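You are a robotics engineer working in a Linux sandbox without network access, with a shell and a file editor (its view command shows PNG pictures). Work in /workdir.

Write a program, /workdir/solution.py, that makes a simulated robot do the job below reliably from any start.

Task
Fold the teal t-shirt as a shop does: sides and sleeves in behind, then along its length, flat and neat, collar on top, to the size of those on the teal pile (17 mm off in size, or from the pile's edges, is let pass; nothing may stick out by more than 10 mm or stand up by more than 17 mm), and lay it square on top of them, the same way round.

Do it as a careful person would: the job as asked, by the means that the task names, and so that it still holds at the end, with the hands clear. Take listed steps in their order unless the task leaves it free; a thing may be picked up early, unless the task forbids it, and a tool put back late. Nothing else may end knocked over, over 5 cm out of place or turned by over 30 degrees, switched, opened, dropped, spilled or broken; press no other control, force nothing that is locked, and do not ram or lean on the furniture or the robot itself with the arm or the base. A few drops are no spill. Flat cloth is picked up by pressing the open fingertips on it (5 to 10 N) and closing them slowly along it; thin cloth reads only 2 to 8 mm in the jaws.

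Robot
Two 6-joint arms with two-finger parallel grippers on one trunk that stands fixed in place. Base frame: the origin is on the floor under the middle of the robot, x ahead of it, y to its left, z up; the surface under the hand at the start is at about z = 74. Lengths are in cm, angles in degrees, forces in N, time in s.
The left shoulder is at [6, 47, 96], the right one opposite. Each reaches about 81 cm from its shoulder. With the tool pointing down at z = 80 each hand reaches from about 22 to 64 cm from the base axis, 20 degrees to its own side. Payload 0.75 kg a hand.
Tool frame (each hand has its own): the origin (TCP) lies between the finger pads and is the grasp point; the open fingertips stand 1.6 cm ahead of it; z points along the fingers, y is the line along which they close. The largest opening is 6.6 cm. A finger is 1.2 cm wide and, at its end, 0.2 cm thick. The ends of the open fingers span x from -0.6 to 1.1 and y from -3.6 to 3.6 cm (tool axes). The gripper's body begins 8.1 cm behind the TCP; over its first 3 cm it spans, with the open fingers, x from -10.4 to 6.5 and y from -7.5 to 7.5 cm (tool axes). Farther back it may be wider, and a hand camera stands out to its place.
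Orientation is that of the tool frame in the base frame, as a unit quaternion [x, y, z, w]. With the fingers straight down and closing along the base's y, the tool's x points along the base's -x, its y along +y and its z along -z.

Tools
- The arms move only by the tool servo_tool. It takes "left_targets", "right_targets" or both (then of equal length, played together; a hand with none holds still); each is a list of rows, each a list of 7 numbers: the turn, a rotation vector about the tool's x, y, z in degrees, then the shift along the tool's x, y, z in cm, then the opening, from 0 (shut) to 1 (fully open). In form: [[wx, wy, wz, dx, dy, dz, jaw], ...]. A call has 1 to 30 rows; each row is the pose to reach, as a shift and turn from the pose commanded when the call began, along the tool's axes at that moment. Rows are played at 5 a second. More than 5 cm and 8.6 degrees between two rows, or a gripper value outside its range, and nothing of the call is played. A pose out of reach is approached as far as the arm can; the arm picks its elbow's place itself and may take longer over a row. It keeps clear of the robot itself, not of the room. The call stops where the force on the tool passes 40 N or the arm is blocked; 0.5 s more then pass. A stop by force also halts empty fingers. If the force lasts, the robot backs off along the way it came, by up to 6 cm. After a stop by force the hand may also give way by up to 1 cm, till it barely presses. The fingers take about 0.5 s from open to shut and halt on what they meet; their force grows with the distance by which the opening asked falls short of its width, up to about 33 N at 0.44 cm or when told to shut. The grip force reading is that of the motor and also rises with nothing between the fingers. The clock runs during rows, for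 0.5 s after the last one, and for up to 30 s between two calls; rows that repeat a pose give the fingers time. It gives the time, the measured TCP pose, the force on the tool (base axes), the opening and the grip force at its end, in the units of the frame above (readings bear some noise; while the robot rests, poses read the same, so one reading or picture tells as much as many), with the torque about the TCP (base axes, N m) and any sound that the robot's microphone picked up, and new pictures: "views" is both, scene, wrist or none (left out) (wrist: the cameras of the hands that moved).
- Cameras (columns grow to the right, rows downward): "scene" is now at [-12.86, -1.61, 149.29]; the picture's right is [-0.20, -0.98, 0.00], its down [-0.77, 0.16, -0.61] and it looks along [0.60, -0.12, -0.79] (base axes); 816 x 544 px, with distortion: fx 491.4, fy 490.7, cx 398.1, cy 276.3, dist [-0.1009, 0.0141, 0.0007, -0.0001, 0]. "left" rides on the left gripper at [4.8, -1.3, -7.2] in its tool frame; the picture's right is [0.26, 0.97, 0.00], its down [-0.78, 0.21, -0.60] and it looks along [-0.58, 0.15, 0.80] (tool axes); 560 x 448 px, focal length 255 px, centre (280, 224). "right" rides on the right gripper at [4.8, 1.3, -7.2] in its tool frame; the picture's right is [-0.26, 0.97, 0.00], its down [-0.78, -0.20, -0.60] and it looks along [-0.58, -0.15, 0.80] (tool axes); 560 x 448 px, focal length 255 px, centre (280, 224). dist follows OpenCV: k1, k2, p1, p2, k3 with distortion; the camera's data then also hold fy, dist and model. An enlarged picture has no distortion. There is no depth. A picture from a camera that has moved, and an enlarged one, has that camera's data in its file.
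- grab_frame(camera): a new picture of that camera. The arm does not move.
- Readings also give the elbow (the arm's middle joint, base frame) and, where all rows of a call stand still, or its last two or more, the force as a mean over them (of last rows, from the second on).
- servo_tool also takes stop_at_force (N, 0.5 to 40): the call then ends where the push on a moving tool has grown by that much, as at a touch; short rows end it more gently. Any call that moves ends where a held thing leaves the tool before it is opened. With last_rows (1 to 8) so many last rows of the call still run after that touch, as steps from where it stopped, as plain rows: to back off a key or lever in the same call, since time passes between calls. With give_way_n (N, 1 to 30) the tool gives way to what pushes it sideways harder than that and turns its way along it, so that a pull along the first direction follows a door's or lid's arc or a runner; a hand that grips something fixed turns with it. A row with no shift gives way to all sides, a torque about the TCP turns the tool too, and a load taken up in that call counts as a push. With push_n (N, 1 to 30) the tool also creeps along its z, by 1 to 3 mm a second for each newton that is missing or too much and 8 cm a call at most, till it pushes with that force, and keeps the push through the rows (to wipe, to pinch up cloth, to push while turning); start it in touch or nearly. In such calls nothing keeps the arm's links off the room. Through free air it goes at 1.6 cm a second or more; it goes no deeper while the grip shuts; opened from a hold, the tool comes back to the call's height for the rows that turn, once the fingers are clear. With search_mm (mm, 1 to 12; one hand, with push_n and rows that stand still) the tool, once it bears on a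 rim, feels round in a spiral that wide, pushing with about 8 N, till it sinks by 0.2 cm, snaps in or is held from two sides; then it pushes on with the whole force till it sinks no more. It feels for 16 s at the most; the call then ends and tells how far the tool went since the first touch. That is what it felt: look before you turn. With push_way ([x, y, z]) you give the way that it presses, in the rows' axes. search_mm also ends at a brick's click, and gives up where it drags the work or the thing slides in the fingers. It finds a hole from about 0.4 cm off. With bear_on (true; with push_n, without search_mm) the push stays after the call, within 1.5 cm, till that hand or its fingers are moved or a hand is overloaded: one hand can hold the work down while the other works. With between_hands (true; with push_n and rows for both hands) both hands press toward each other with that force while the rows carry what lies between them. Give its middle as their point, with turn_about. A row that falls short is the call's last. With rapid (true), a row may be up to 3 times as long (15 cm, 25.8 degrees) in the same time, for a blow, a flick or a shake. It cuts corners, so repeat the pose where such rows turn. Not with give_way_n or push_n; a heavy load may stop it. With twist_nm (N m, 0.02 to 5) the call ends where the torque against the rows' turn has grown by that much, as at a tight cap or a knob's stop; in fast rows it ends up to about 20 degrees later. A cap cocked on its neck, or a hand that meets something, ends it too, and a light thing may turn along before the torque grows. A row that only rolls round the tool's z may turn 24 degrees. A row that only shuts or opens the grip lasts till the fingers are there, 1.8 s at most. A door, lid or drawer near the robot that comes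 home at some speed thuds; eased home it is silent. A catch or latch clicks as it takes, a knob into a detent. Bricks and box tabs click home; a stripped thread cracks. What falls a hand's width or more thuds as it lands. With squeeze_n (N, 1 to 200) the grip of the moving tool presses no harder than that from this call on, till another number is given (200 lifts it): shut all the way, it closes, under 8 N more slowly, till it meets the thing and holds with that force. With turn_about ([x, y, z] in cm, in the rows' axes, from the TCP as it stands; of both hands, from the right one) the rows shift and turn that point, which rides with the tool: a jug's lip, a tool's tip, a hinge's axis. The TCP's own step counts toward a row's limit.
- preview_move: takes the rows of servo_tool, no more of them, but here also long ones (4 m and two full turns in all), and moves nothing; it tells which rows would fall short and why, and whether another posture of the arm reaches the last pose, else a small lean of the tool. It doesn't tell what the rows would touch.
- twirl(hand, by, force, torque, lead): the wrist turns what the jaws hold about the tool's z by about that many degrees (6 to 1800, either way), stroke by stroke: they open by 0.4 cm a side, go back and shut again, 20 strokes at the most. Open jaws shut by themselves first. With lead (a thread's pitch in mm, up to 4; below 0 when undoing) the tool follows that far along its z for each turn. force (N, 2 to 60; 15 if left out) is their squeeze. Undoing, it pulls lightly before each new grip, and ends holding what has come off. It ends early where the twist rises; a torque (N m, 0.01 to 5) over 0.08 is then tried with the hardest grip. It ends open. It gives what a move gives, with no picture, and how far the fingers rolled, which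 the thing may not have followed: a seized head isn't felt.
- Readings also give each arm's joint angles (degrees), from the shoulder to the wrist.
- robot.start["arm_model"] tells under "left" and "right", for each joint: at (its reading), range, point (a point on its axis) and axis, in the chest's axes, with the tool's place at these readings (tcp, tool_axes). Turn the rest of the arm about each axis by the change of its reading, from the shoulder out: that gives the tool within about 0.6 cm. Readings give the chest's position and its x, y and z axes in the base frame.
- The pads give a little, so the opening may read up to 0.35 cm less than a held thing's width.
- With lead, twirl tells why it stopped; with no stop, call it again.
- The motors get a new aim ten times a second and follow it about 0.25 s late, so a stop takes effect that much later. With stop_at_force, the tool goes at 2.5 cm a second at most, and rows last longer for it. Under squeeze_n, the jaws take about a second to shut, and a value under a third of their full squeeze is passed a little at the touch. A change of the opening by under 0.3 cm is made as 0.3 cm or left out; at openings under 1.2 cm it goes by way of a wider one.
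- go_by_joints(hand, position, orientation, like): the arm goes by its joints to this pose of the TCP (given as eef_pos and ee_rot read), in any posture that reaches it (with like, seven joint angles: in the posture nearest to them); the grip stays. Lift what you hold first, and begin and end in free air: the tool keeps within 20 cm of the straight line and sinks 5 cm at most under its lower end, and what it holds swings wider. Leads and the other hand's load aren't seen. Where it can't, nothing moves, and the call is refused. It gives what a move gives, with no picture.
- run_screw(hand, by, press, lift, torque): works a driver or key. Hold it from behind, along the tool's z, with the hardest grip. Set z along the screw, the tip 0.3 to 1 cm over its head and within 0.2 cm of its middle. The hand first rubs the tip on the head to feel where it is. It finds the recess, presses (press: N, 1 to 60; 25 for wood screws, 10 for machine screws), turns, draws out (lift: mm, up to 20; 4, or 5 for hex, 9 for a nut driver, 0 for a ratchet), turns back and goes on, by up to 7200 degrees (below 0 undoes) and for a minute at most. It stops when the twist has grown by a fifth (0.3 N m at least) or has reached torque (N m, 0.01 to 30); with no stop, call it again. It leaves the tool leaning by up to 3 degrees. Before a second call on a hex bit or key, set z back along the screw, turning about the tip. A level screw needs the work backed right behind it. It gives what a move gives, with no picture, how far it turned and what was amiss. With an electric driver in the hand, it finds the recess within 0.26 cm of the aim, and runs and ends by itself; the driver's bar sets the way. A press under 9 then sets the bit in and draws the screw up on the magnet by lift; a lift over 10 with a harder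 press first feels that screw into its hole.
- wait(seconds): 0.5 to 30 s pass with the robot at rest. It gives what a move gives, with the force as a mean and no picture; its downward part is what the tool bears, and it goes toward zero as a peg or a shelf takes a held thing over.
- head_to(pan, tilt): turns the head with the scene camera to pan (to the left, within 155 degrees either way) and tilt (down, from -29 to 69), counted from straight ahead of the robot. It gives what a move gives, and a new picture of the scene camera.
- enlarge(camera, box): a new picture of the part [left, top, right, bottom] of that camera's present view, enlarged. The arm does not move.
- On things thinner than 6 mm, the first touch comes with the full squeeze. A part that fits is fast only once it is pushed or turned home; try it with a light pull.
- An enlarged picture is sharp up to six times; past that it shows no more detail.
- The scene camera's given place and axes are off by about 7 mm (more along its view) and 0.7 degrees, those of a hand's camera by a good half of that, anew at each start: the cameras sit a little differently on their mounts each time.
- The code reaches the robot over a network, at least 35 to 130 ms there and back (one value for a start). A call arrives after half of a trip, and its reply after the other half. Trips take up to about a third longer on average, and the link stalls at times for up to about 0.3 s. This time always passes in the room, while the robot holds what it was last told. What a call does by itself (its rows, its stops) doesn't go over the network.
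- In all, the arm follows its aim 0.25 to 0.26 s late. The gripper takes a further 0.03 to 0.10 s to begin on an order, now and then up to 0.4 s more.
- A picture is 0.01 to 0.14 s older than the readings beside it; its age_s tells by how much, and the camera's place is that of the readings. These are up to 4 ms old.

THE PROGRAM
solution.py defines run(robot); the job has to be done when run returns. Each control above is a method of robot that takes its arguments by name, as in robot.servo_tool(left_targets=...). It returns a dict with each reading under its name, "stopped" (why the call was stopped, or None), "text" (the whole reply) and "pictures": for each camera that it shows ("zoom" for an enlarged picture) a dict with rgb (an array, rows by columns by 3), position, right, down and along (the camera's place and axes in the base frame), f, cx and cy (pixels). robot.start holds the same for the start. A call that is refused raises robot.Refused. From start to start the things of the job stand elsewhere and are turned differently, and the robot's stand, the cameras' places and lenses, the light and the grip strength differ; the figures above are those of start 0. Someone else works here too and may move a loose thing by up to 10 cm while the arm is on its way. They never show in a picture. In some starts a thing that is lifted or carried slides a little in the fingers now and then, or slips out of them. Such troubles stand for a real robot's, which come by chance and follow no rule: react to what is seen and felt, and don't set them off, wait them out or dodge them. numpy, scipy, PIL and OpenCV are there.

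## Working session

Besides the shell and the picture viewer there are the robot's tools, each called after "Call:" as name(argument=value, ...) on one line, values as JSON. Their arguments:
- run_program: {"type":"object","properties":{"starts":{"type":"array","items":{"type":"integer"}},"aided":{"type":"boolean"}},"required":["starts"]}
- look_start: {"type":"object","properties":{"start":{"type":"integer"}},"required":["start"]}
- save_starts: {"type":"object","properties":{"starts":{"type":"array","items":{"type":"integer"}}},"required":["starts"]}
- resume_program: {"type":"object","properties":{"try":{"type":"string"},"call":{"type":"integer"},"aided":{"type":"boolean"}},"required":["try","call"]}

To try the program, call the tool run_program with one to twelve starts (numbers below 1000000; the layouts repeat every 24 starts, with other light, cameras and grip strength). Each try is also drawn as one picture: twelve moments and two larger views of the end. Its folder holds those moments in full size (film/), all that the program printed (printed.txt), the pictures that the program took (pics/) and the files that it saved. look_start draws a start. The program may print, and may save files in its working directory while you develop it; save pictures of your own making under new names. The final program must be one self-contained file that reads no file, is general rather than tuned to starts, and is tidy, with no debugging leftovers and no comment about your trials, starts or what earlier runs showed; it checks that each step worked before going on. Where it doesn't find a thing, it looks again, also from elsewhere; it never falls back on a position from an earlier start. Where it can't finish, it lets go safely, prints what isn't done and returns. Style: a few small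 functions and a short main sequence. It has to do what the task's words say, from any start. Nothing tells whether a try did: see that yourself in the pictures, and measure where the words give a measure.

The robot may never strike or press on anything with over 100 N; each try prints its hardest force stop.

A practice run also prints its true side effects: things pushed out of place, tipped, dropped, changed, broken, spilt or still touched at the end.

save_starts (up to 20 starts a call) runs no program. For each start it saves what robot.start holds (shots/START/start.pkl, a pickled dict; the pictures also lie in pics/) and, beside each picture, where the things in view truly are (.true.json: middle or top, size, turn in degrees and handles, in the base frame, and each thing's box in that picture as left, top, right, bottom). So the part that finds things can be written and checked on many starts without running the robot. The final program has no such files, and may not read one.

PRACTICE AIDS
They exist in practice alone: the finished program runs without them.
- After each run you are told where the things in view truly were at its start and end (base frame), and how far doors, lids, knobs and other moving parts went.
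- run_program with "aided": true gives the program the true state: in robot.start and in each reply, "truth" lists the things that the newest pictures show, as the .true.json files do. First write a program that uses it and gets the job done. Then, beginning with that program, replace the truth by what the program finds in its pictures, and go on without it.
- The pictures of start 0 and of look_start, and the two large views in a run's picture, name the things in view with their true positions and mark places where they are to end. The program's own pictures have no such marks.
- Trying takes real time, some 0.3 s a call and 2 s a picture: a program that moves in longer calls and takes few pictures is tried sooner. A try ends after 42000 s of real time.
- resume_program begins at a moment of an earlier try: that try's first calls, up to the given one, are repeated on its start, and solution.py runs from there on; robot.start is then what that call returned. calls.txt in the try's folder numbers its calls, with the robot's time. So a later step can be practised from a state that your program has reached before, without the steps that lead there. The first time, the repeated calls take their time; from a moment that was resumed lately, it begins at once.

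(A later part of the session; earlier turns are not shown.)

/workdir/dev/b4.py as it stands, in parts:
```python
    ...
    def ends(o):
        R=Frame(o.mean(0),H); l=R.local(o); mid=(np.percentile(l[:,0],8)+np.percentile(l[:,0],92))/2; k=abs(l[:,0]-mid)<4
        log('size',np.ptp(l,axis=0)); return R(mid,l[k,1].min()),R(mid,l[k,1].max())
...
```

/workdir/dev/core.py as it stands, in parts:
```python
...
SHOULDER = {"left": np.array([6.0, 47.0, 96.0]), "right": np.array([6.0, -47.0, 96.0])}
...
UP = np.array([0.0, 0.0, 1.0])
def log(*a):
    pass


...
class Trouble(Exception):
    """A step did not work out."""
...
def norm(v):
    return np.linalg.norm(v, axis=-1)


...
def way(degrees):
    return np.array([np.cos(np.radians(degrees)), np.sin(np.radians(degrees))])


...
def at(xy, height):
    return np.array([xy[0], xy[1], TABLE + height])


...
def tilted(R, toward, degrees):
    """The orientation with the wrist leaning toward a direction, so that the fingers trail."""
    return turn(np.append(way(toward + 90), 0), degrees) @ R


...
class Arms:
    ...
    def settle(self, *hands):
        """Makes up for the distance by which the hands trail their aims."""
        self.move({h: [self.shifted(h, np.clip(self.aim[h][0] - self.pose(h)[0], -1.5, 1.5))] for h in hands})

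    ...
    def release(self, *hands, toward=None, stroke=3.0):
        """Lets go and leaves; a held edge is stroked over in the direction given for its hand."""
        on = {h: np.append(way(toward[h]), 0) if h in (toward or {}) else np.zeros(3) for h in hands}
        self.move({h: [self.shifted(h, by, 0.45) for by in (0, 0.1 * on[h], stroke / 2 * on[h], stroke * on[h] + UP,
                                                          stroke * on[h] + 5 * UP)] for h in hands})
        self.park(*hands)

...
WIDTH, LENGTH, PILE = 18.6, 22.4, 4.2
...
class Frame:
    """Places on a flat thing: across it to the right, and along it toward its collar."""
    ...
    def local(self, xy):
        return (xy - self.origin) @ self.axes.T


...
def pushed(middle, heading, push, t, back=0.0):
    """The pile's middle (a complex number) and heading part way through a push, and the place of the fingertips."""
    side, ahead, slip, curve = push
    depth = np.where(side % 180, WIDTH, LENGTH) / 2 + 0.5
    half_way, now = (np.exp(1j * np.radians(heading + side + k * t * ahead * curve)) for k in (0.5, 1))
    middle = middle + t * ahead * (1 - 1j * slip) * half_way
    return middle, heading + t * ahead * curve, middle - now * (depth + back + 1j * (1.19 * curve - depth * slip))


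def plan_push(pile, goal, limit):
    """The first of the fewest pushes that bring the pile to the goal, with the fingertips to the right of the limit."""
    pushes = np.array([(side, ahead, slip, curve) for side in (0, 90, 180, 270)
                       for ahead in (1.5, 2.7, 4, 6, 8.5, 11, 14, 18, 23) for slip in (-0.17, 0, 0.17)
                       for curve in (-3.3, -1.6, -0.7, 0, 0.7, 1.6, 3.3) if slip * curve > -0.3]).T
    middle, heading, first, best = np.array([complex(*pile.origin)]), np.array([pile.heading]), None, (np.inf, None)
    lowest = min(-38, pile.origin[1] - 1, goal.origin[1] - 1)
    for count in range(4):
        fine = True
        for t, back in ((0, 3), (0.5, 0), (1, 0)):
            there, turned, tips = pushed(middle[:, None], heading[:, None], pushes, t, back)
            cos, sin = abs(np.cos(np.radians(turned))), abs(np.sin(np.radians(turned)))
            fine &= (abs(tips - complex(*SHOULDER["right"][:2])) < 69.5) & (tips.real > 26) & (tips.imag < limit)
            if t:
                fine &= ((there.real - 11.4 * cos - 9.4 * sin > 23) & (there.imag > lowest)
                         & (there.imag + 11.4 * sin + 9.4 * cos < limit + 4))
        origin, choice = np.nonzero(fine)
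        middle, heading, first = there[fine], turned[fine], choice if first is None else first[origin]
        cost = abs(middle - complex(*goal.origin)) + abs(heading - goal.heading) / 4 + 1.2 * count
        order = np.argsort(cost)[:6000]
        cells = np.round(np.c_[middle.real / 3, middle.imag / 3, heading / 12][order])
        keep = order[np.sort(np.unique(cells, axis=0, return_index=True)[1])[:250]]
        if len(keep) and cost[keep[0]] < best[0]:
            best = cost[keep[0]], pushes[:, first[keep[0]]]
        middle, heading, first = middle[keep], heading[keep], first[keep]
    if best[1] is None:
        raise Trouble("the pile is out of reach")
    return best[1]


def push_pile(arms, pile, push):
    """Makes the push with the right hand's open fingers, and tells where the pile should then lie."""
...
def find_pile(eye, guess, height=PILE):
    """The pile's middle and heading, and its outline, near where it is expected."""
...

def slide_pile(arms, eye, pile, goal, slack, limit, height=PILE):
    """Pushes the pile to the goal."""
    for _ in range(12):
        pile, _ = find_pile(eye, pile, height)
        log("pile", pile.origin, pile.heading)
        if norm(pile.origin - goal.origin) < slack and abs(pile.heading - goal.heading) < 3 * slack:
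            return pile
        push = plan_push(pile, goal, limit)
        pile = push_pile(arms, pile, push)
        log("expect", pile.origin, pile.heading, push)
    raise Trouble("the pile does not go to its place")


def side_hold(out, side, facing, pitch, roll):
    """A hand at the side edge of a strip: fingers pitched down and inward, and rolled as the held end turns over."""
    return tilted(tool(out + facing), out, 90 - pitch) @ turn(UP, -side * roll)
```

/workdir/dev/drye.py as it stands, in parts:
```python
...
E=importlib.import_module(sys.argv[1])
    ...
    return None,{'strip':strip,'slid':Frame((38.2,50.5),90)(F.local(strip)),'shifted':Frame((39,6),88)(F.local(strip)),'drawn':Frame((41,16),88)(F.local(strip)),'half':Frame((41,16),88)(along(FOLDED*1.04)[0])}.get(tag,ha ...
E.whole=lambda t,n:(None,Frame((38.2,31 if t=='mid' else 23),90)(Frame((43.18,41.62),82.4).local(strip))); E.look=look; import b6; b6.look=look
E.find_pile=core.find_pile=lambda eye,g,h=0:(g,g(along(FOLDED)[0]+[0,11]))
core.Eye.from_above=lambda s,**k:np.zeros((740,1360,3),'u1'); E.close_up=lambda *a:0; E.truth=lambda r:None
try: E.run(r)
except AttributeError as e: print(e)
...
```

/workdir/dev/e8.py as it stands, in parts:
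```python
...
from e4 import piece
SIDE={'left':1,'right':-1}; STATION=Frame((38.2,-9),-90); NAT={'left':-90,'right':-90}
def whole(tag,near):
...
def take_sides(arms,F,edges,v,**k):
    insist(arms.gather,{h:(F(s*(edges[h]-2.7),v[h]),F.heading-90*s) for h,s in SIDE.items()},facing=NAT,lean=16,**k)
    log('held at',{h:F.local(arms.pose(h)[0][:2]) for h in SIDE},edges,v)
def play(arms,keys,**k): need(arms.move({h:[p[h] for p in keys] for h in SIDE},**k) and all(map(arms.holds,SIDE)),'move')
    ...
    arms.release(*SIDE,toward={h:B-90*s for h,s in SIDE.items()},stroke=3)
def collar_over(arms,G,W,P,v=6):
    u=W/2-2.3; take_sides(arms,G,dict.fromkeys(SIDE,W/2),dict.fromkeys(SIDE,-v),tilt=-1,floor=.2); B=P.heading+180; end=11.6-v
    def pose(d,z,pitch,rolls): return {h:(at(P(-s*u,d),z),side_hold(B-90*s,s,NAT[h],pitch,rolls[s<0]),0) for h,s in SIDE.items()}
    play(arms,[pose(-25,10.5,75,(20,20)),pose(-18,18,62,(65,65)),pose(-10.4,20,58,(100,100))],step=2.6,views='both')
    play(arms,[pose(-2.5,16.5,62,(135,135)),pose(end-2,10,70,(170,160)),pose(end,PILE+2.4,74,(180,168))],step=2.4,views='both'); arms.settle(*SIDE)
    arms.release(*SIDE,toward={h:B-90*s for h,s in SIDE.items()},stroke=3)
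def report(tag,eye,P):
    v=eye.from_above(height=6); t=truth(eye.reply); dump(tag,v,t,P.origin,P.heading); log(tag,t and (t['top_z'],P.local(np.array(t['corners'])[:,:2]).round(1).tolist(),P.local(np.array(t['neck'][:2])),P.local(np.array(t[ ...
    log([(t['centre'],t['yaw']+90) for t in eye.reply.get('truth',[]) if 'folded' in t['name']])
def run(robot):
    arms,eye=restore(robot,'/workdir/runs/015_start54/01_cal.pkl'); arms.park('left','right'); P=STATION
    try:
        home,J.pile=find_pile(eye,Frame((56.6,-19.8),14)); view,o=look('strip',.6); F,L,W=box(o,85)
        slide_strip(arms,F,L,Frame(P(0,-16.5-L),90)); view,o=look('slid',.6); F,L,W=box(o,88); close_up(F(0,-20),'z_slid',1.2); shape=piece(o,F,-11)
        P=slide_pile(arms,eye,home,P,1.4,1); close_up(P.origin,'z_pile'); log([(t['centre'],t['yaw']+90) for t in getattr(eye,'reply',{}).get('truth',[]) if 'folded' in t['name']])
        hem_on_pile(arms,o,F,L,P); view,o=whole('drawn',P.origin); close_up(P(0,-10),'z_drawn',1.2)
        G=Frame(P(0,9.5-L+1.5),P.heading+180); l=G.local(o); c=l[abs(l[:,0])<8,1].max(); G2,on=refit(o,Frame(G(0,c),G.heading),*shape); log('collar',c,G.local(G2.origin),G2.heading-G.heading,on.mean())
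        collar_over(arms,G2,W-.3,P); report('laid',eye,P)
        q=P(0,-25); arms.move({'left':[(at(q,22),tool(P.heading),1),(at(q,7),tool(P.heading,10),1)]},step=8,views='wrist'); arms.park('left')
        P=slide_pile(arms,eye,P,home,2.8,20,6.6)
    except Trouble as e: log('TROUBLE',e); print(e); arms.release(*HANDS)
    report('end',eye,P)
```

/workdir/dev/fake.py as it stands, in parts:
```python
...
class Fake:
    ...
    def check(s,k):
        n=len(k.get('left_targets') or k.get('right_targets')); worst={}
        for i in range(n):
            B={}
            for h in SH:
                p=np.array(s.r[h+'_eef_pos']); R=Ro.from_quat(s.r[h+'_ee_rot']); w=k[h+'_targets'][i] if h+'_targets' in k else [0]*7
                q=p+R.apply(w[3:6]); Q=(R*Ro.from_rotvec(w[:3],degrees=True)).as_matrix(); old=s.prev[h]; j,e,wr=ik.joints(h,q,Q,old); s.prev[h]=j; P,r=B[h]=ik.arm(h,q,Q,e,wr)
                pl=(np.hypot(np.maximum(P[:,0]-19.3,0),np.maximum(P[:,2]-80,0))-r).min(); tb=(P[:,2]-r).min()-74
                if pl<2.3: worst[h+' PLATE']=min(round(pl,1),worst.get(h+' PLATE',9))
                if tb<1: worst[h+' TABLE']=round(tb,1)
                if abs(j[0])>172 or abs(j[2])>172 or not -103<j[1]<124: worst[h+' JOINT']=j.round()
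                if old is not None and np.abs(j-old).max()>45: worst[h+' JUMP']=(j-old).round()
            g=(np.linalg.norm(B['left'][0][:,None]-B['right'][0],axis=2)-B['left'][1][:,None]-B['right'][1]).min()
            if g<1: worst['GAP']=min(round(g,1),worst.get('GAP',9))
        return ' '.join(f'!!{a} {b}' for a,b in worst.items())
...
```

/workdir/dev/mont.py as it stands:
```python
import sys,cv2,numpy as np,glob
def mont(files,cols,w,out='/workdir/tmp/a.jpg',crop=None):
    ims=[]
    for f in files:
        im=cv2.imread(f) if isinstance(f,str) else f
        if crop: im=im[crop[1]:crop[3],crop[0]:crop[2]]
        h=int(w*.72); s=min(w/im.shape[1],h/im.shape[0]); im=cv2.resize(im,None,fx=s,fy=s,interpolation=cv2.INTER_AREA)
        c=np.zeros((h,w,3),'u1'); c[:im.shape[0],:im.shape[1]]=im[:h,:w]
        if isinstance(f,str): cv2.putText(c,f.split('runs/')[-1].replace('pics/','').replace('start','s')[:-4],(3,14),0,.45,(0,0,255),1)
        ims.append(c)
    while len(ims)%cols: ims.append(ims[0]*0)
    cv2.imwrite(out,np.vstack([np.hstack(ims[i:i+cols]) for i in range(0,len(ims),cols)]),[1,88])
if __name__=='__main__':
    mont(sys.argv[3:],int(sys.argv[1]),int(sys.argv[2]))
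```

```bash
cd /workdir; python3 - <<'E'
s=open('dev/core.py').read()
s=s.replace("1j * (1.19 * curve - depth * slip)","1j * (1.6 * curve - depth * slip)")
s=s.replace("for ahead in (1.5, 2.7, 4, 6, 8.5, 11, 14, 18, 23) for slip in (-0.17, 0, 0.17)","for ahead in (1.5, 2.7, 4, 5.5, 7, 9, 11, 14, 18, 23) for slip in (-0.15, 0, 0.15)")
s=s.replace("for curve in (-3.3, -1.6, -0.7, 0, 0.7, 1.6, 3.3) if slip * curve > -0.3]).T","for curve in (-2.7, -1.4, -0.6, 0, 0.6, 1.4, 2.7) if slip * curve > -0.3]).T")
s=s.replace('''    middle, heading, first, best = np.array([complex(*pile.origin)]), np.array([pile.heading]), None, (np.inf, None)
''','''    middle, heading, first = np.array([complex(*pile.origin)]), np.array([pile.heading]), None
    best = norm(pile.origin - goal.origin) + abs(pile.heading - goal.heading) / 3 - 0.3, None
''')
s=s.replace("abs(heading - goal.heading) / 4 + 1.2 * count","abs(heading - goal.heading) / 3 + 0.9 * count")
s=s.replace('''    if best[1] is None:
        raise Trouble("the pile is out of reach")
    return best[1]''','''    return best[1]''')
a=s.index('def slide_pile'); b=s.index('def side_hold')
s=s[:a]+'''def slide_pile(arms, eye, pile, goal, slack, limit, height=PILE):
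    """Pushes the pile to within the slack of the goal, or as near to it as pushes can."""
    for _ in range(12):
        pile, _ = find_pile(eye, pile, height)
        log("pile", pile.origin, pile.heading)
        off = max(norm(pile.origin - goal.origin), abs(pile.heading - goal.heading) / 3)
        push = plan_push(pile, goal, limit) if off > slack else None
        if push is None:
            break
        pile = push_pile(arms, pile, push)
        log("expect", pile.origin, pile.heading, push)
    if off > slack + 2.5:
        raise Trouble("the pile does not go to its place")
    return pile


'''+s[b:]
open('dev/core.py','w').write(s)
E
cat > tmp/p6.py <<'E'
import sys,time; sys.path.insert(0,'/workdir/dev'); import core; from core import *
L="0 (39.9,-35.2,-13) 1 (39.6,-25.3,7) 2 (39.5,-22.3,-6) 3 (48.8,-43,-21) 4 (46.4,-31.4,1) 5 (41.8,-29.6,-23) 6 (56.6,-19.8,14) 7 (37,-35.1,3) 8 (40.5,-30.1,-18) 9 (43,-29.7,31) 10 (52.2,-20.1,-14) 11 (39.5,-34.3,26) 12 (49,-25.5,-12) 13 (55.5,-23.8,-12) 14 (44.9,-25.2,-14) 15 (54.7,-14.6,-28) 16 (40.8,-31.3,6) 17 (47.5,-25.6,-14) 18 (52.2,-17.7,-12) 19 (43.9,-29.7,-11) 20 (41,-39.8,1) 21 (42.4,-45.6,-28) 22 (52.6,-20.5,31) 23 (41.6,-23.8,-30)".split()
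rng=np.random.default_rng(int(sys.argv[1])); S=['']; N=[0]
core.find_pile=lambda e,g,h:(g,None)
def push(arms,pile,p):
    m,h,_=pushed(complex(*pile.origin),pile.heading,p,1); e=.35+.03*p[1]*(1+.5*abs(p[3])); N[0]+=1
    F=Frame(np.array([m.real,m.imag])+rng.normal(0,e,2),h+rng.normal(0,1.2+2*e)); S[0]+=f' >({F.origin[0]:.0f},{F.origin[1]:.0f},{F.heading:.0f})'; return F
core.push_pile=push; ends=[]
for k,v in zip(L[::2],L[1::2]):
    v=eval(v); home=Frame(v[:2],v[2]); S[0]=f'{k} {v}'
    try:
        p=slide_pile(None,None,home,Frame((42,-19),-90),4,-1); S[0]+=' ;'; p=slide_pile(None,None,p,Frame((39.4,-9.2),-90.5),1.7,2); S[0]+=' |'; ends.append([*p.origin,p.heading]); slide_pile(None,None,p,home,2.2,20)
    except Trouble as e: S[0]+=str(e)
    print(S[0])
print(N[0]/24,np.min(ends,0),np.max(ends,0))
E
time python3 tmp/p6.py 0
```

```text
0 (39.9, -35.2, -13) >(54,-17,-72) >(40,-19,-90) ; >(40,-23,-92) >(39,-20,-90) >(37,-9,-93) >(37,-8,-92) | >(45,-23,-44) >(55,-17,-43) >(46,-12,-30) >(39,-35,-15)
1 (39.6, -25.3, 7) >(40,-37,-9) >(51,-21,-56) >(40,-26,-83) >(44,-27,-87) >(43,-17,-91) ; >(43,-9,-87) >(40,-9,-89) | >(47,-30,-23) >(48,-23,-3) >(51,-23,-1) >(40,-26,11)
2 (39.5, -22.3, -6) >(37,-36,-15) >(54,-15,-74) >(41,-16,-87) ; >(41,-10,-87) | >(48,-32,-20) >(39,-27,5) >(39,-24,-9)
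3 (48.8, -43, -21) >(51,-34,-43) >(44,-20,-85) ; >(42,-8,-92) >(39,-8,-89) | >(51,-28,-33) >(45,-41,-22) >(49,-44,-20)
4 (46.4, -31.4, 1) >(58,-37,-34) >(43,-23,-62) >(49,-20,-80) >(43,-20,-86) ; >(42,-8,-90) >(40,-8,-90) | >(49,-28,-32) >(55,-31,-15) >(42,-32,1) >(47,-31,1)
5 (41.8, -29.6, -23) >(50,-33,-44) >(45,-28,-58) >(42,-17,-86) ; >(41,-9,-96) >(42,-9,-90) >(39,-9,-92) | >(47,-31,-37) >(42,-28,-26)
6 (56.6, -19.8, 14) >(54,-33,-25) >(63,-36,-21) >(48,-18,-90) >(42,-18,-88) ; >(41,-9,-92) | >(44,-23,-60) >(55,-40,-36) >(45,-36,-4) >(56,-38,4) >(55,-19,16)
7 (37, -35.1, 3) >(47,-19,-66) >(51,-17,-77) >(44,-20,-92) ; >(42,-9,-93) >(39,-10,-88) | >(48,-27,-39) >(42,-37,-4) >(37,-35,2)
8 (40.5, -30.1, -18) >(52,-15,-64) >(43,-19,-91) ; >(39,-18,-96) >(39,-9,-92) | >(50,-29,-30) >(42,-26,-20) >(40,-29,-14)
9 (43, -29.7, 31) >(59,-30,-25) >(52,-39,-41) >(50,-36,-39) >(41,-17,-87) ; >(40,-8,-92) | >(49,-28,-30) >(59,-35,-21) >(46,-36,17) >(44,-30,26)
10 (52.2, -20.1, -14) >(42,-38,-64) >(41,-19,-92) ; >(40,-10,-94) | >(42,-4,-81) >(54,-24,-19) >(52,-23,-18) >(53,-20,-15)
11 (39.5, -34.3, 26) >(39,-17,-36) >(46,-27,-69) >(43,-27,-79) >(41,-16,-92) ; >(39,-8,-93) | >(48,-33,-26) >(54,-34,-10) >(35,-34,28)
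12 (49, -25.5, -12) >(61,-33,-31) >(49,-20,-82) >(49,-18,-87) >(43,-20,-92) ; >(41,-8,-91) | >(51,-31,-27) >(54,-25,-11) >(49,-25,-12)
13 (55.5, -23.8, -12) >(54,-39,-18) >(38,-21,-82) >(47,-19,-79) >(39,-19,-89) ; >(40,-23,-92) >(41,-23,-91) >(40,-9,-95) | >(54,-30,-37) >(53,-29,-31) >(52,-30,-29) >(55,-19,-2) >(54,-24,-15)
14 (44.9, -25.2, -14) >(55,-30,-46) >(49,-17,-86) >(42,-18,-93) ; >(40,-8,-85) >(39,-8,-92) | >(47,-30,-29) >(44,-28,-20) >(44,-26,-12)
15 (54.7, -14.6, -28) >(45,-11,-29) >(53,-17,-58) >(45,-21,-86) ; >(38,-21,-89) >(38,-8,-93) | >(51,-31,-25) >(52,-24,-15) >(55,-15,-36) >(53,-17,-29) >(55,-14,-28)
16 (40.8, -31.3, 6) >(62,-30,-22) >(58,-35,-27) >(40,-17,-83) ; >(39,-11,-89) | >(54,-29,-27) >(41,-27,16) >(42,-31,7)
17 (47.5, -25.6, -14) >(61,-32,-27) >(49,-18,-78) >(42,-18,-88) ; >(44,-9,-91) >(40,-9,-93) | >(43,-9,-82) >(56,-32,-30) >(46,-25,-11)
18 (52.2, -17.7, -12) >(47,-32,-50) >(42,-19,-98) ; >(38,-18,-100) >(40,-8,-88) | >(49,-37,-24) >(52,-17,-15)
19 (43.9, -29.7, -11) >(61,-36,-26) >(44,-19,-81) ; >(45,-11,-105) >(40,-10,-87) | >(45,-26,-35) >(53,-31,-1) >(45,-31,-16)
20 (41, -39.8, 1) >(55,-19,-61) >(43,-25,-83) >(42,-20,-92) ; >(42,-8,-95) >(46,-7,-91) >(48,-7,-91) >(39,-9,-89) | >(46,-22,-40) >(40,-33,1) >(41,-40,5)
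21 (42.4, -45.6, -28) >(48,-36,-48) >(43,-25,-93) >(42,-19,-86) ; >(41,-9,-95) | >(51,-30,-28) >(43,-45,-30)
22 (52.6, -20.5, 31) >(50,-14,18) >(54,-37,-22) >(42,-20,-89) ; >(44,-8,-85) >(40,-9,-87) | >(50,-28,-28) >(49,-32,-14) >(49,-15,16) >(56,-27,35) >(52,-20,28)
23 (41.6, -23.8, -30) >(50,-30,-60) >(45,-21,-88) ; >(41,-20,-94) >(39,-11,-92) | >(51,-31,-35) >(44,-26,-30) >(41,-25,-30)
8.375 [ 37.36925524 -10.83713384 -94.91671846] [ 41.0673145   -7.74998651 -86.75700316]
real	0m32.213s
user	0m29.586s
sys	0m2.674s
```

```bash
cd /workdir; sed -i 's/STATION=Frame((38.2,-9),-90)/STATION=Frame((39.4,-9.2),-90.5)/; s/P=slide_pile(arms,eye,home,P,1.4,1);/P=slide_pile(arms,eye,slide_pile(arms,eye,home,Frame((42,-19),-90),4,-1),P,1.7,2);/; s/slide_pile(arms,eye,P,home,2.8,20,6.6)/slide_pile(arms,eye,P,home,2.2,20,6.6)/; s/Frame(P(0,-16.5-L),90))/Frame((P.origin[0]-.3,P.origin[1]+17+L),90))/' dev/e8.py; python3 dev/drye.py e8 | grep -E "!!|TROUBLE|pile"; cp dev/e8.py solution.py
```

```text
[0] pile [ 56.6 -19.8] 14
[1] pile [ 57.5  -33.93] -23.800000000000004
[1] pile [ 41.43 -17.11] -85.9
[1] pile [ 41.43 -17.11] -85.9
[1] pile [ 40.14 -10.15] -90.10000000000001
  t=75.1 | l [24. 64. 38.] lean0 T[ 0.02 -0.01 -0.01] o6.60 | r [ 24. -64.  38.] lean0 T[0.02 0.   0.  ] o6.60 !!left JUMP [-32.  -0.  47.]
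```

Call:
resume_program(try="015_start54", call=91, aided=true)

```text
start 54: the program ran to its end; ended at 269 s after 62 calls; force stops 0; side effects: te pile was pushed out of place; picture: runs/025_start54/film.png
truly, at the start (base frame, cm): teal t-shirt middle [46.8, 10.2, 76.2], its own corners (two of the hem, then the upper outer ends) [[41.3, 9.3, 74.3], [47.3, 10.6, 74.2], [48.3, 3.3, 74.1], [45.7, 22.4, 74.2]], the middle of its top edge [52.2, 12.3, 74.2], 22% lying open; folded teal t-shirt middle [56.6, -19.7, 77.1], turned -76.0 degrees; folded teal t-shirt middle [57.6, -18.5, 75.0], turned -79.0 degrees
truly, at the end (base frame, cm): teal t-shirt middle [39.1, 5.5, 76.2], its own corners (two of the hem, then the upper outer ends) [[44.2, -16.5, 78.8], [36.3, -14.9, 79.2], [42.7, 13.3, 74.6], [37.1, 14.7, 76.2]], the middle of its top edge [40.9, 25.2, 74.4], 53% lying open
the cloth is out of reach
```

```bash
cd /workdir; cat runs/025*/log.txt | sed 's/ T\[[^]]*\]//g' | cut -c1-250 | tail -n +22; ls runs/025*/pics | grep -v json | tr '\n' ' '; python3 dev/mont.py 3 640 runs/025_start54/{03_z_slid,04_z_pile,05_mid,07_z_drawn}.png $(ls runs/025_start54/pics/*{left,right}.png | tail -2)
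```

```text
[93] box [39.6  50.42] 89.10030947046258 42.902924409075936 19.02677738817018 [20.71 43.46]
[95] dump 03_z_slid
[97] pile [ 56.83 -19.6 ] 12.942625999450684
  t=191.1 | r [58.2 -6.2  7.6] e[-1.3 -0.5 -1. ] lean28 F[-5 -4  1] o5.60 g0
  t=194.4 | r [ 62.5 -31.8   1.6] e[-0.2  1.  -0.1] lean13 F[0 3 6] o5.59 g0
  t=195.3 | r [ 64.  -29.8   1.6] e[-0.2 -0.4 -0.3] lean13 F[0 0 7] o5.60 g0
  t=198.0 | r [ 24. -64.  38.] e[ 0.   0.3 -0.9] lean0 F[ 0 -1 -2] o6.60 g0
[121] expect [ 53.28 -37.25] -35.65737400054932 [270.   18.    0.   -2.7]
[123] pile [ 56.22 -38.64] -25.787345886230476
  t=200.6 | r [ 67.6 -48.9   7.6] e[-0.9 -0.1 -0.9] lean12 F[-9  1  0] o5.60 g0
  t=204.8 | r [ 39.8 -31.2   1.6] e[-0.5 -0.4 -1.3] lean22 F[ 4  0 -4] o5.60 g0
  t=205.7 | r [ 39.8 -33.7   1.6] e[-0.6  0.1 -1.1] lean22 F[ 4  1 -4] o5.60 g0
  t=207.8 | r [ 24. -64.  38.] e[ 0.1  0.4 -0.4] lean0 F[-2  1 -3] o6.60 g0
[151] expect [ 43.64 -19.39] -87.88734588623048 [180.   23.    0.   -2.7]
[154] pile [ 40.25 -18.16] -77.22126388549803
  t=210.4 | r [ 26.9 -17.4   7.6] e[-0.1  0.3  0.1] lean0 F[0 0 1] o5.60 g0
  t=213.2 | r [ 37.3 -15.    1.6] e[-0.5 -0.3 -0.4] lean22 F[-3 -4  2] o5.60 g0
  t=214.0 | r [ 34.8 -15.2   1.6] e[ 0.1 -0.7 -1.1] lean22 F[ 5  4 -1] o5.60 g0
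  t=216.2 | r [ 24. -64.  38.] e[ 0.2  0.6 -0.5] lean0 F[-3  1 -3] o6.60 g0
[181] expect [ 47.33 -18.24] -87.02126388549803 [90.    7.    0.15 -1.4 ]
[184] pile [ 47.26 -18.36] -89.28383719921112
  t=218.9 | r [ 60.  -16.7   7.6] e[ 0.  -0.1 -0.5] lean14 F[-10  -6  -2] o5.60 g0
  t=221.2 | r [ 51.6 -17.7   1.6] e[ 0.1 -0.2 -0.5] lean16 F[2 0 1] o5.60 g0
  t=222.1 | r [ 54.1 -17.6   1.6] e[-0.6 -0.1 -0.6] lean12 F[-6 -3  2] o5.60 g0
  t=224.6 | r [ 24. -64.  38.] e[ 0.4  0.1 -1.3] lean0 F[-2  0 -2] o6.60 g0
[207] expect [ 41.77 -19.26] -89.28383719921112 [270.     5.5   -0.15   0.  ]
[209] pile [ 41.74 -18.16] -95.81562042236328
[212] pile [ 41.74 -18.17] -95.76263427734375
  t=228.3 | r [ 43.  -33.1   7.6] e[ 0.3 -0.5 -0.4] lean22 F[ 1 -1  1] o5.60 g0
  t=230.9 | r [ 43.5 -20.8   1.6] e[-0.1 -0.6 -0.3] lean22 F[-4 -3  2] o5.60 g0
  t=231.8 | r [ 43.5 -23.3   1.6] e[-0.  -0.2 -0.9] lean22 F[4 1 0] o5.60 g0
  t=234.6 | r [ 24. -64.  38.] e[-0.   0.3 -0.3] lean0 F[-2  3 -4] o6.60 g0
[239] expect [40.87 -9.11] -90.36263427734374 [180.     9.    -0.15   0.6 ]
[241] pile [41.64 -8.85] -92.65068817138672
  t=237.7 | r [54.5 -7.   7.6] e[-0.5  0.1 -0.9] lean18 F[-8 -6  1] o5.60 g0
  t=240.0 | r [48.8 -6.9  1.6] e[ 0.  -0.3 -1. ] lean14 F[4 2 1] o5.60 g0
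  t=241.1 | r [51.3 -7.   1.6] e[-0.5 -0.1 -0.7] lean15 F[-3 -2  1] o5.60 g0
  t=243.8 | r [ 24. -64.  38.] e[-0.1  0.2 -0.2] lean0 F[-3  3 -4] o6.60 g0
[266] expect [38.93 -9.17] -91.03068817138671 [270.     2.7   -0.15   0.6 ]
[268] pile [38.63 -8.48] -94.48462677001953
[270] dump 04_z_pile
[270] []
  t=247.9 | l [47.8 10.   8.6] e[-0.5  0.3 -0.4] lean16 F[-4  2  0] o4.80 g0 | r [30.6 10.3  8.6] e[-0.  -0.4 -0.8] lean16 F[-2 -3  1] o4.80 g0
  t=249.1 | l [47.8 10.   2.4] e[-0.2  0.1 -0.4] lean16 F[-1  2  1] o4.80 g0 | r [30.6 10.3  2.4] e[-0.1 -0.2 -0.5] lean16 F[2 2 3] o4.80 g0
  t=250.2 | l [48.   9.8  0.5] e[-0.3  0.2 -0.3] lean16 F[-4  4  5] o4.81 g0 | r [30.7 10.5  0.5] e[-0.1 -0.2  0.3] lean16 F[-4 -8 10] o4.78 g0
  t=251.6 | l [45.4  9.7  0.4] e[ 0.5  0.1 -0.3] lean16 F[ 8 -3  9] o0.45 g6 | r [33.6 10.2  0.4] e[-0.7  0.3  0.3] lean16 F[-6 -8  8] o0.49 g6
  t=253.2 | l [45.4 10.   3. ] e[-0.6  0.5 -2.3] lean16 F[ 5 -4 -2] o0.22 g33 | r [33.  10.2  3. ] e[-0.4 -0.6 -2.2] lean16 F[ 5 10  1] o0.45 g6
[379] held at {'left': array([  5.84, -39.83]), 'right': array([ -6.38, -40.9 ])} {'left': np.float64(9.180058601805658), 'right': np.float64(8.659610025066476)} {'left': np.float64(-40.302924409075935), 'right': np.float64(-40.302924409075935)}
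  t=255.7 | l [45.8 -4.7  8.7] e[-0.1  0.6 -1. ] lean26 F[-6  8  0] o0.21 g33 | r [32.6 -3.7  8.7] e[-0.6 -0.5 -2.1] lean18 F[ 3  5 -3] o0.44 g4
[434] dump 05_mid
[434] mid (84.3, [[45.0, -7.0, 83.7], [36.5, -6.2, 79.2], [43.9, 22.2, 74.6], [38.3, 23.6, 76.2]], [42.1, 34.0, 74.4])
[434] tail -0.07624733547062057 19.538040103463203 -0.18430850329640866 43.61800897012993
  t=257.8 | l [ 45.1 -13.7   5.8] e[ 0.2  0.7 -0.9] lean42 F[-6  8  2] o0.21 g33 | r [ 31.9 -12.7   5.8] e[-0.4 -0.  -0.9] lean18 F[2 6 1] o0.44 g5
  t=258.7 | l [ 44.9 -14.4   6.7] e[ 0.   0.6 -1.6] lean43 F[-4  8  2] o0.21 g33 | r [ 32.3 -12.6   6.7] e[-0.7 -0.7 -1.7] lean18 F[ 0  1 -3] o0.44 g4
  t=261.4 | l [ 47.9 -14.6  11.7] e[-0.8  0.4 -4.8] lean50 F[ 1 -1 -3] o3.02 g0 | r [ 29.3 -12.4  11.7] e[-0.7 -0.7 -2.1] lean18 F[ 0 -1 -4] o2.94 g0
  t=264.7 | l [24. 64. 38.] e[-0.3 -0.4 -0.3] lean0 F[-2 -2 -4] o6.60 g0 | r [ 24. -64.  38.] e[-0.1  0.3 -0.6] lean0 F[-2  1 -4] o6.60 g0
[617] dump 06_drawn
[617] drawn (80.3, [[44.2, -16.5, 78.8], [36.3, -14.9, 79.2], [42.7, 13.3, 74.6], [37.1, 14.7, 76.2]], [40.9, 25.2, 74.4])
[620] dump 07_z_drawn
[620] collar 3.047584827661806 [-0.3   2.86] -1.8011593509069996 1.0
[620] TROUBLE the cloth is out of reach
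  t=267.1 | r [ 24. -64.  43.] e[ 0.1 -0.2 -0.6] lean0 F[-3  2 -4] o3.00 g0 | l [24. 64. 43.] e[-0.2 -0.1 -0.6] lean0 F[-3 -3 -5] o3.00 g0
  t=268.8 | r [ 24. -64.  38.] e[ 0.3 -0.2 -0.2] lean0 F[ 3 -4  3] o6.60 g0 | l [24. 64. 38.] e[ 0.3  0.2 -0.5] lean0 F[3 3 3] o6.60 g0
[630] dump 08_end
[630] end (80.3, [[7.7, 7.7], [-9.2, 6.2], [-8.7, -30.9], [10.1, -32.7]], array([  0.37, -33.75]), [[-6.2, 7.6], [1.8, 6.6], [-2.4, -22.0], [3.3, -23.0]])
[633] dump 09_z_end
[633] []
116_zoom.png 117_scene.png 119_zoom.png 120_zoom.png 128_zoom.png 129_zoom.png 130_zoom.png 136_zoom.png 142_zoom.png 148_zoom.png 153_zoom.png 154_zoom.png 160_zoom.png 166_zoom.png 167_zoom.png 172_left.png 172_right.png 173_left.png 173_right.png 173_scene.png 174_zoom.png 175_left.png 175_right.png 175_scene.png 179_zoom.png 180_zoom.png 183_zoom.png 184_zoom.png 
```

View /workdir/tmp/a.jpg

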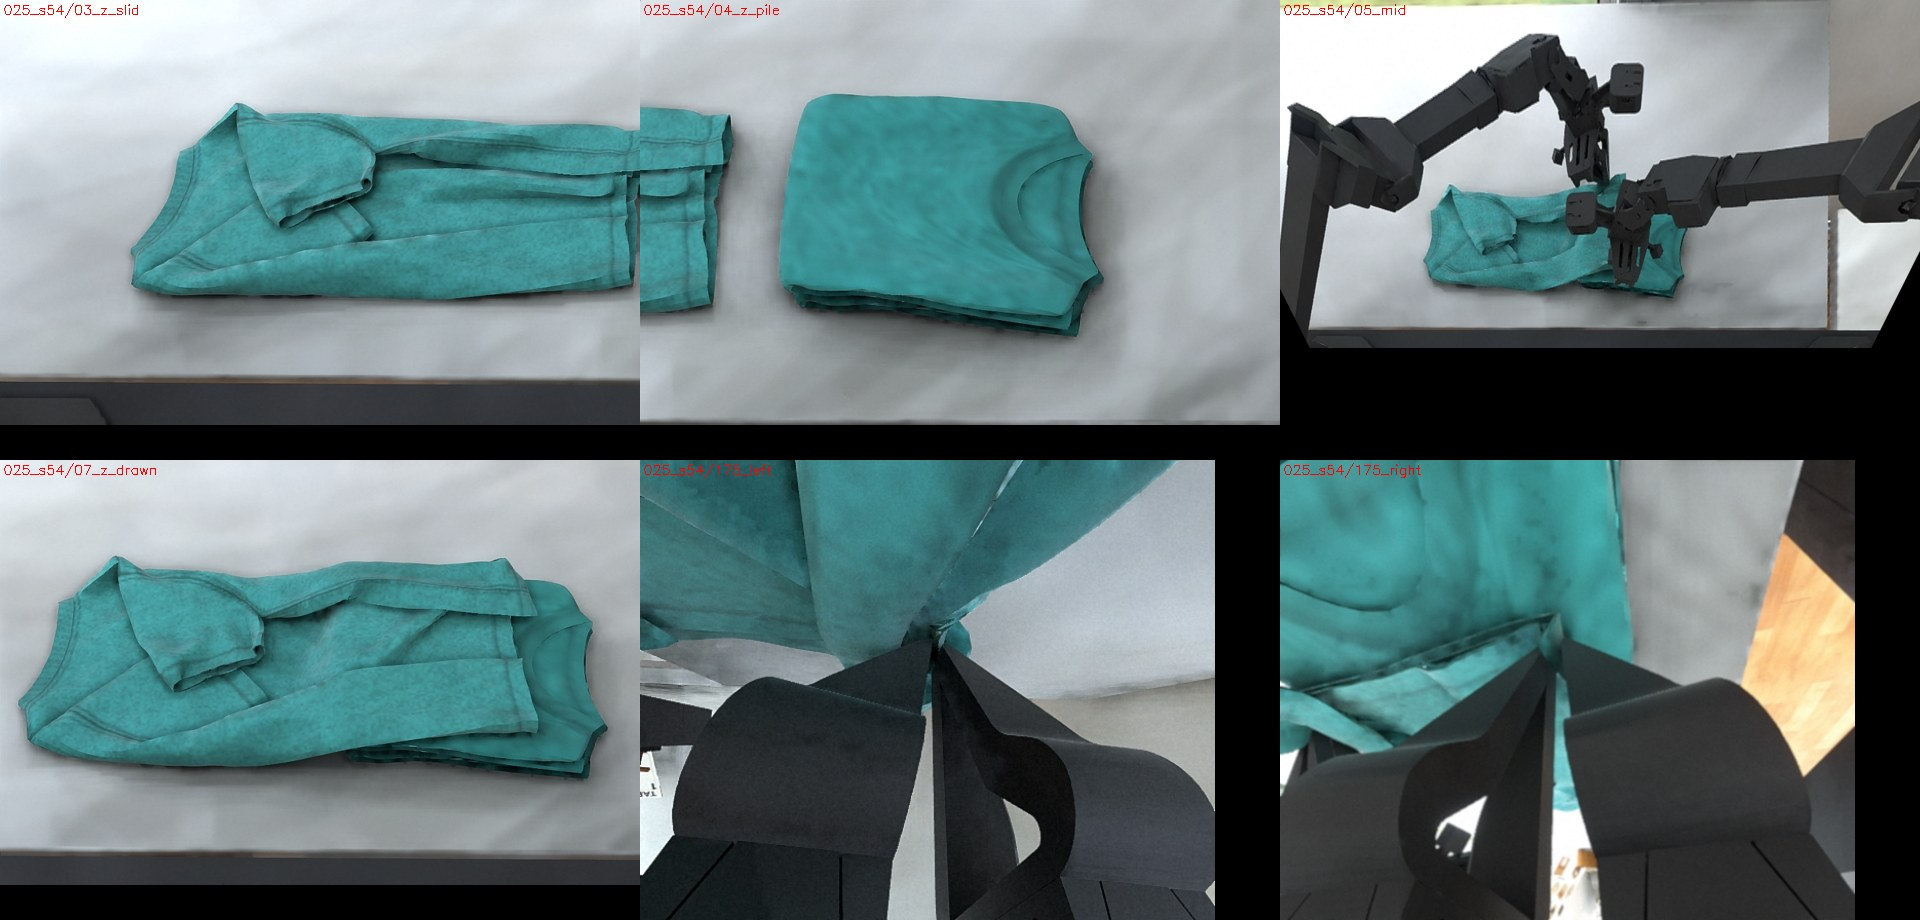

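```bash
cd /workdir; python3 - <<'E'
s=open('dev/e8.py').read()
a=s.index('def collar_over'); b=s.index('def report')
s=s[:a]+'''def collar_over(arms,G,W,P):
    u=W/2-2.3; B=P.heading+180
    v=next((v for v in np.arange(6,9,.25) if norm(G(-W/2,-v)-SHOULDER['right'][:2])<70.5 and norm(P(-u,11.6-v)-SHOULDER['left'][:2])<75.5),9); end=11.6-v; log('v',v)
    take_sides(arms,G,dict.fromkeys(SIDE,W/2),dict.fromkeys(SIDE,-v),tilt=-1,floor=.2)
    def pose(d,z,pitch,lean,rolls): return {h:(at(P(-s*u,d),z),tilted(side_hold(B-90*s,s,NAT[h],pitch,rolls[s<0]),B,lean),0) for h,s in SIDE.items()}
    r=17.6-v+6; arc=lambda a:(-11.4-(r-2)*way(a)[0],PILE+(r-2)*way(a)[1])
    play(arms,[pose(*arc(25),75,0,(20,20)),pose(*arc(63),62,0,(65,65)),pose(*arc(94),58,8,(100,100))],step=2.6,views='both')
    play(arms,[pose(*arc(126),60,20,(135,135)),pose(end-1.5,10,64,30,(170,160)),pose(end,PILE+2.4,66,34,(180,168))],step=2.4,views='both'); arms.settle(*SIDE)
    arms.release(*SIDE,toward={h:B-90*s for h,s in SIDE.items()},stroke=3)
'''+s[b:]
s=s.replace("STATION=Frame((39.4,-9.2),-90.5)","STATION=Frame((39.2,-10.2),-90)").replace("Frame((42,-19),-90),4,-1)","Frame((42,-20),-90),4,-1)").replace("P(0,9.5-L+1.5)","P(0,8.2-L)")
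open('dev/e8.py','w').write(s)
E
sed -i "s/Frame((38.2,31 if t=='mid' else 23),90)/Frame((39.2,32 if t=='mid' else 24.5),90)/" dev/drye.py; python3 dev/drye.py e8 | tail -16; cp dev/e8.py solution.py
```

```text
  t=52.2 | l [ 49.9 -14.7  10.8] lean55 T[ 0.02 -0.01 -0.01] o2.97 | r [ 30.8 -14.7  10.8] lean18 T[0.02 0.   0.  ] o2.97 
  t=55.3 | l [24. 64. 38.] lean0 T[ 0.02 -0.01 -0.01] o6.60 | r [ 24. -64.  38.] lean0 T[0.02 0.   0.  ] o6.60 
[1] collar 0.005411466789592314 [-1.    0.06] 0.05776738681889526 1.0
[1] v 6.0
  t=58.6 | l [48.3 18.5  8.8] lean16 T[ 0.02 -0.01 -0.01] o4.80 | r [30.2 19.1  9.2] lean35 T[0.02 0.   0.  ] o4.80 
  t=59.7 | l [48.3 18.5  2.6] lean16 T[ 0.02 -0.01 -0.01] o4.80 | r [30.2 19.1  3. ] lean34 T[0.02 0.   0.  ] o4.80 
  t=60.6 | l [48.5 18.9  0.4] lean16 T[ 0.02 -0.01 -0.01] o4.80 | r [30.  18.9  0.3] lean34 T[0.02 0.   0.  ] o4.80 
  t=61.9 | l [45.9 18.8  0.4] lean16 T[ 0.02 -0.01 -0.01] o0.30 | r [33.2 18.1  0.3] lean35 T[0.02 0.   0.  ] o0.30 
  t=62.8 | l [45.9 18.5  3.2] lean16 T[ 0.02 -0.01 -0.01] o0.30 | r [32.5 18.6  3.2] lean35 T[0.02 0.   0.  ] o0.30 
[1] held at {'left': array([ 6.46, -6.36]), 'right': array([-6.52, -5.79])} {'left': np.float64(9.380028900289878), 'right': np.float64(9.380028900289878)} {'left': np.float64(-6.0), 'right'
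  t=66.9 | l [47.2  0.1 19.8] lean34 T[ 0.02 -0.01 -0.01] o0.30 | r [33.1  0.2 19.8] lean33 T[0.02 0.   0.  ] o0.30 
  t=69.8 | l [ 47.2 -15.8   6.6] lean58 T[ 0.02 -0.01 -0.01] o0.30 | r [ 33.1 -15.7   6.6] lean41 T[0.02 0.   0.  ] o0.30 
  t=70.5 | l [ 47.4 -15.4   6.6] lean58 T[ 0.02 -0.01 -0.01] o0.30 | r [ 32.9 -16.    6.6] lean41 T[0.02 0.   0.  ] o0.30 
  t=72.0 | l [ 50.4 -15.4  11.6] lean63 T[ 0.02 -0.01 -0.01] o2.97 | r [ 29.9 -15.9  11.6] lean41 T[0.02 0.   0.  ] o2.97 
  t=74.7 | l [24. 64. 38.] lean0 T[ 0.02 -0.01 -0.01] o6.60 | r [ 24. -64.  38.] lean0 T[0.02 0.   0.  ] o6.60 
```

```bash
cd /workdir; python3 - <<'E'
s=open('dev/e8.py').read()
s=s.replace("np.arange(6,9,.25) if norm(G(-W/2,-v)-SHOULDER['right'][:2])<70.5 and norm(P(-u,11.6-v)-SHOULDER['left'][:2])<75.5),9)","np.arange(6.25,9,.25) if norm(G(-W/2,-v)-SHOULDER['right'][:2])<70.8 and norm(P(-u,11.6-v)-SHOULDER['left'][:2])<73.8),9)")
s=s.replace("tilted(side_hold(B-90*s,s,NAT[h],pitch,rolls[s<0]),B,lean),0)","tilted(side_hold(B-90*s,s,NAT[h],pitch+lean*.5*(s>0),rolls[s<0]),B,lean*(s<0)),0)")
s=s.replace("STATION=Frame((39.2,-10.2),-90)","STATION=Frame((39,-9.2),-90)").replace("Frame((42,-20),-90),4,-1)","Frame((42,-19),-90),4,-1)")
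open('dev/e8.py','w').write(s)
s=open('dev/core.py').read()
s=s.replace("stroke * on[h] + 5 * UP)]","stroke * on[h] + 7 * UP)]")
open('dev/core.py','w').write(s)
s=open('dev/fake.py').read()
s=s.replace("                if tb<1:","""                if s.box is not None:
                    l=np.abs(s.box.local(P[:,:2]))-[9.5,11.5]; c=(np.sqrt((np.maximum(l,0)**2).sum(1)+np.maximum(P[:,2]-74-s.top,0)**2)-r)[r>1.3].min()
                    if c<2.5: worst[h+' PILE']=min(round(c,1),worst.get(h+' PILE',9))
                if tb<1:""").replace("    prev={","    box=None; top=6.3\n    prev={")
open('dev/fake.py','w').write(s)
s=open('dev/drye.py').read()
s=s.replace("try: E.run(r)","""def hook(name):
    f=getattr(E,name)
    def g(*a): r.box=a[-1]; r.top=4.5 if 'hem' in name else 6.3; f(*a); r.box=None
    setattr(E,name,g)
for n in('hem_on_pile','collar_over'): hook(n)
try: E.run(r)""").replace("r' e\\[.*?\\]| F\\[.*?\\]| g\\d+'","r' e\\[.*?\\]| [FT]\\[.*?\\]| g\\d+'").replace("32 if t=='mid' else 24.5","33 if t=='mid' else 25.4")
open('dev/drye.py','w').write(s)
E
python3 dev/drye.py e8 | tail -28; cp dev/e8.py solution.py
```

```text
[1] pile [ 40.14 -10.15] -90.10000000000001
[1] []
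  t=42.0 | l [46.7 10.3  8.6] lean16 o4.80 | r [30.  10.3  8.6] lean16 o4.80 
  t=43.1 | l [46.7 10.3  2.4] lean16 o4.80 | r [30.  10.3  2.4] lean16 o4.80 
  t=44.0 | l [46.9 10.6  0.1] lean16 o4.80 | r [29.8 10.1 -0. ] lean16 o4.80 !!right PILE 2.0
  t=45.3 | l [44.3 10.5  0.1] lean16 o0.30 | r [32.7  9.9 -0.1] lean16 o0.30 !!right PILE 1.8
  t=46.2 | l [44.3 10.3  3. ] lean16 o0.30 | r [32.4 10.3  3. ] lean16 o0.30 
[1] held at {'left': array([  5.92, -40.59]), 'right': array([ -5.66, -40.02])} {'left': np.float64(8.835540415996881), 'right': np.float64(8.524103827154082)} {'left': np.float64(-40.232198
  t=48.7 | l [46.7 -5.8  8.7] lean28 o0.30 | r [33.9 -5.8  8.7] lean18 o0.30 
[1] tail -1.001589114379108 19.47418656821985 -2.4283322278740473 43.13759694935225
  t=50.2 | l [ 46.7 -15.1   5.8] lean49 o0.30 | r [ 33.9 -14.5   5.8] lean18 o0.30 !!left PILE 2.4
  t=50.9 | l [ 46.9 -14.7   5.8] lean49 o0.30 | r [ 33.8 -14.7   5.8] lean18 o0.30 !!left PILE 2.4
  t=52.6 | l [ 49.9 -14.7  12.8] lean55 o2.97 | r [ 30.8 -14.7  12.8] lean18 o2.97 !!left PILE 2.0
  t=55.7 | l [24. 64. 38.] lean0 o6.60 | r [ 24. -64.  38.] lean0 o6.60 
[1] collar 0.9054100960115499 [-1.    0.96] 0.05595286901217378 1.0
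[1] v 7.75
  t=59.0 | l [48.3 17.7  8.8] lean16 o4.80 | r [30.2 18.1  9.1] lean32 o4.80 
  t=60.1 | l [48.3 17.7  2.6] lean16 o4.80 | r [30.2 18.1  2.9] lean32 o4.80 
  t=61.0 | l [48.5 18.   0.4] lean16 o4.80 | r [30.  17.9  0.3] lean32 o4.80 
  t=62.3 | l [45.9 17.9  0.3] lean16 o0.30 | r [33.1 17.2  0.2] lean33 o0.30 
  t=63.2 | l [45.9 17.7  3.2] lean16 o0.30 | r [32.5 17.7  3.2] lean33 o0.30 
[2] held at {'left': array([ 6.46, -8.11]), 'right': array([-6.52, -7.54])} {'left': np.float64(9.380028900289878), 'right': np.float64(9.380028900289878)} {'left': np.float64(-7.75), 'right
  t=67.1 | l [47.2  0.3 18. ] lean27 o0.30 | r [33.1  0.3 18. ] lean33 o0.30 
  t=70.0 | l [ 47.2 -14.    6.6] lean45 o0.30 | r [ 33.1 -14.    6.6] lean41 o0.30 !!left PILE 1.8
  t=70.7 | l [ 47.4 -13.7   6.6] lean45 o0.30 | r [ 32.9 -14.2   6.6] lean41 o0.30 !!left PILE 1.8
  t=72.4 | l [ 50.4 -13.7  13.6] lean52 o2.97 | r [ 29.9 -14.2  13.6] lean41 o2.97 !!left PILE 1.2
  t=75.1 | l [24. 64. 38.] lean0 o6.60 | r [ 24. -64.  38.] lean0 o6.60 
```

Call:
resume_program(try="015_start54", call=91, aided=true)

```text
start 54: the program ran to its end; ended at 369 s after 112 calls; force stops 0; side effects: none; picture: runs/026_start54/film.png
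truly, at the start (base frame, cm): teal t-shirt middle [46.8, 10.2, 76.2], its own corners (two of the hem, then the upper outer ends) [[41.3, 9.3, 74.3], [47.3, 10.6, 74.2], [48.3, 3.3, 74.1], [45.7, 22.4, 74.2]], the middle of its top edge [52.2, 12.3, 74.2], 22% lying open; folded teal t-shirt middle [56.6, -19.7, 77.1], turned -76.0 degrees; folded teal t-shirt middle [57.6, -18.5, 75.0], turned -79.0 degrees
truly, at the end (base frame, cm): teal t-shirt middle [55.5, -17.3, 79.3], its own corners (two of the hem, then the upper outer ends) [[62.9, -10.0, 78.5], [64.3, -18.8, 79.0], [54.2, -22.1, 79.0], [52.5, -11.3, 79.4]], the middle of its top edge [65.0, -13.6, 78.4], 29% lying open
```

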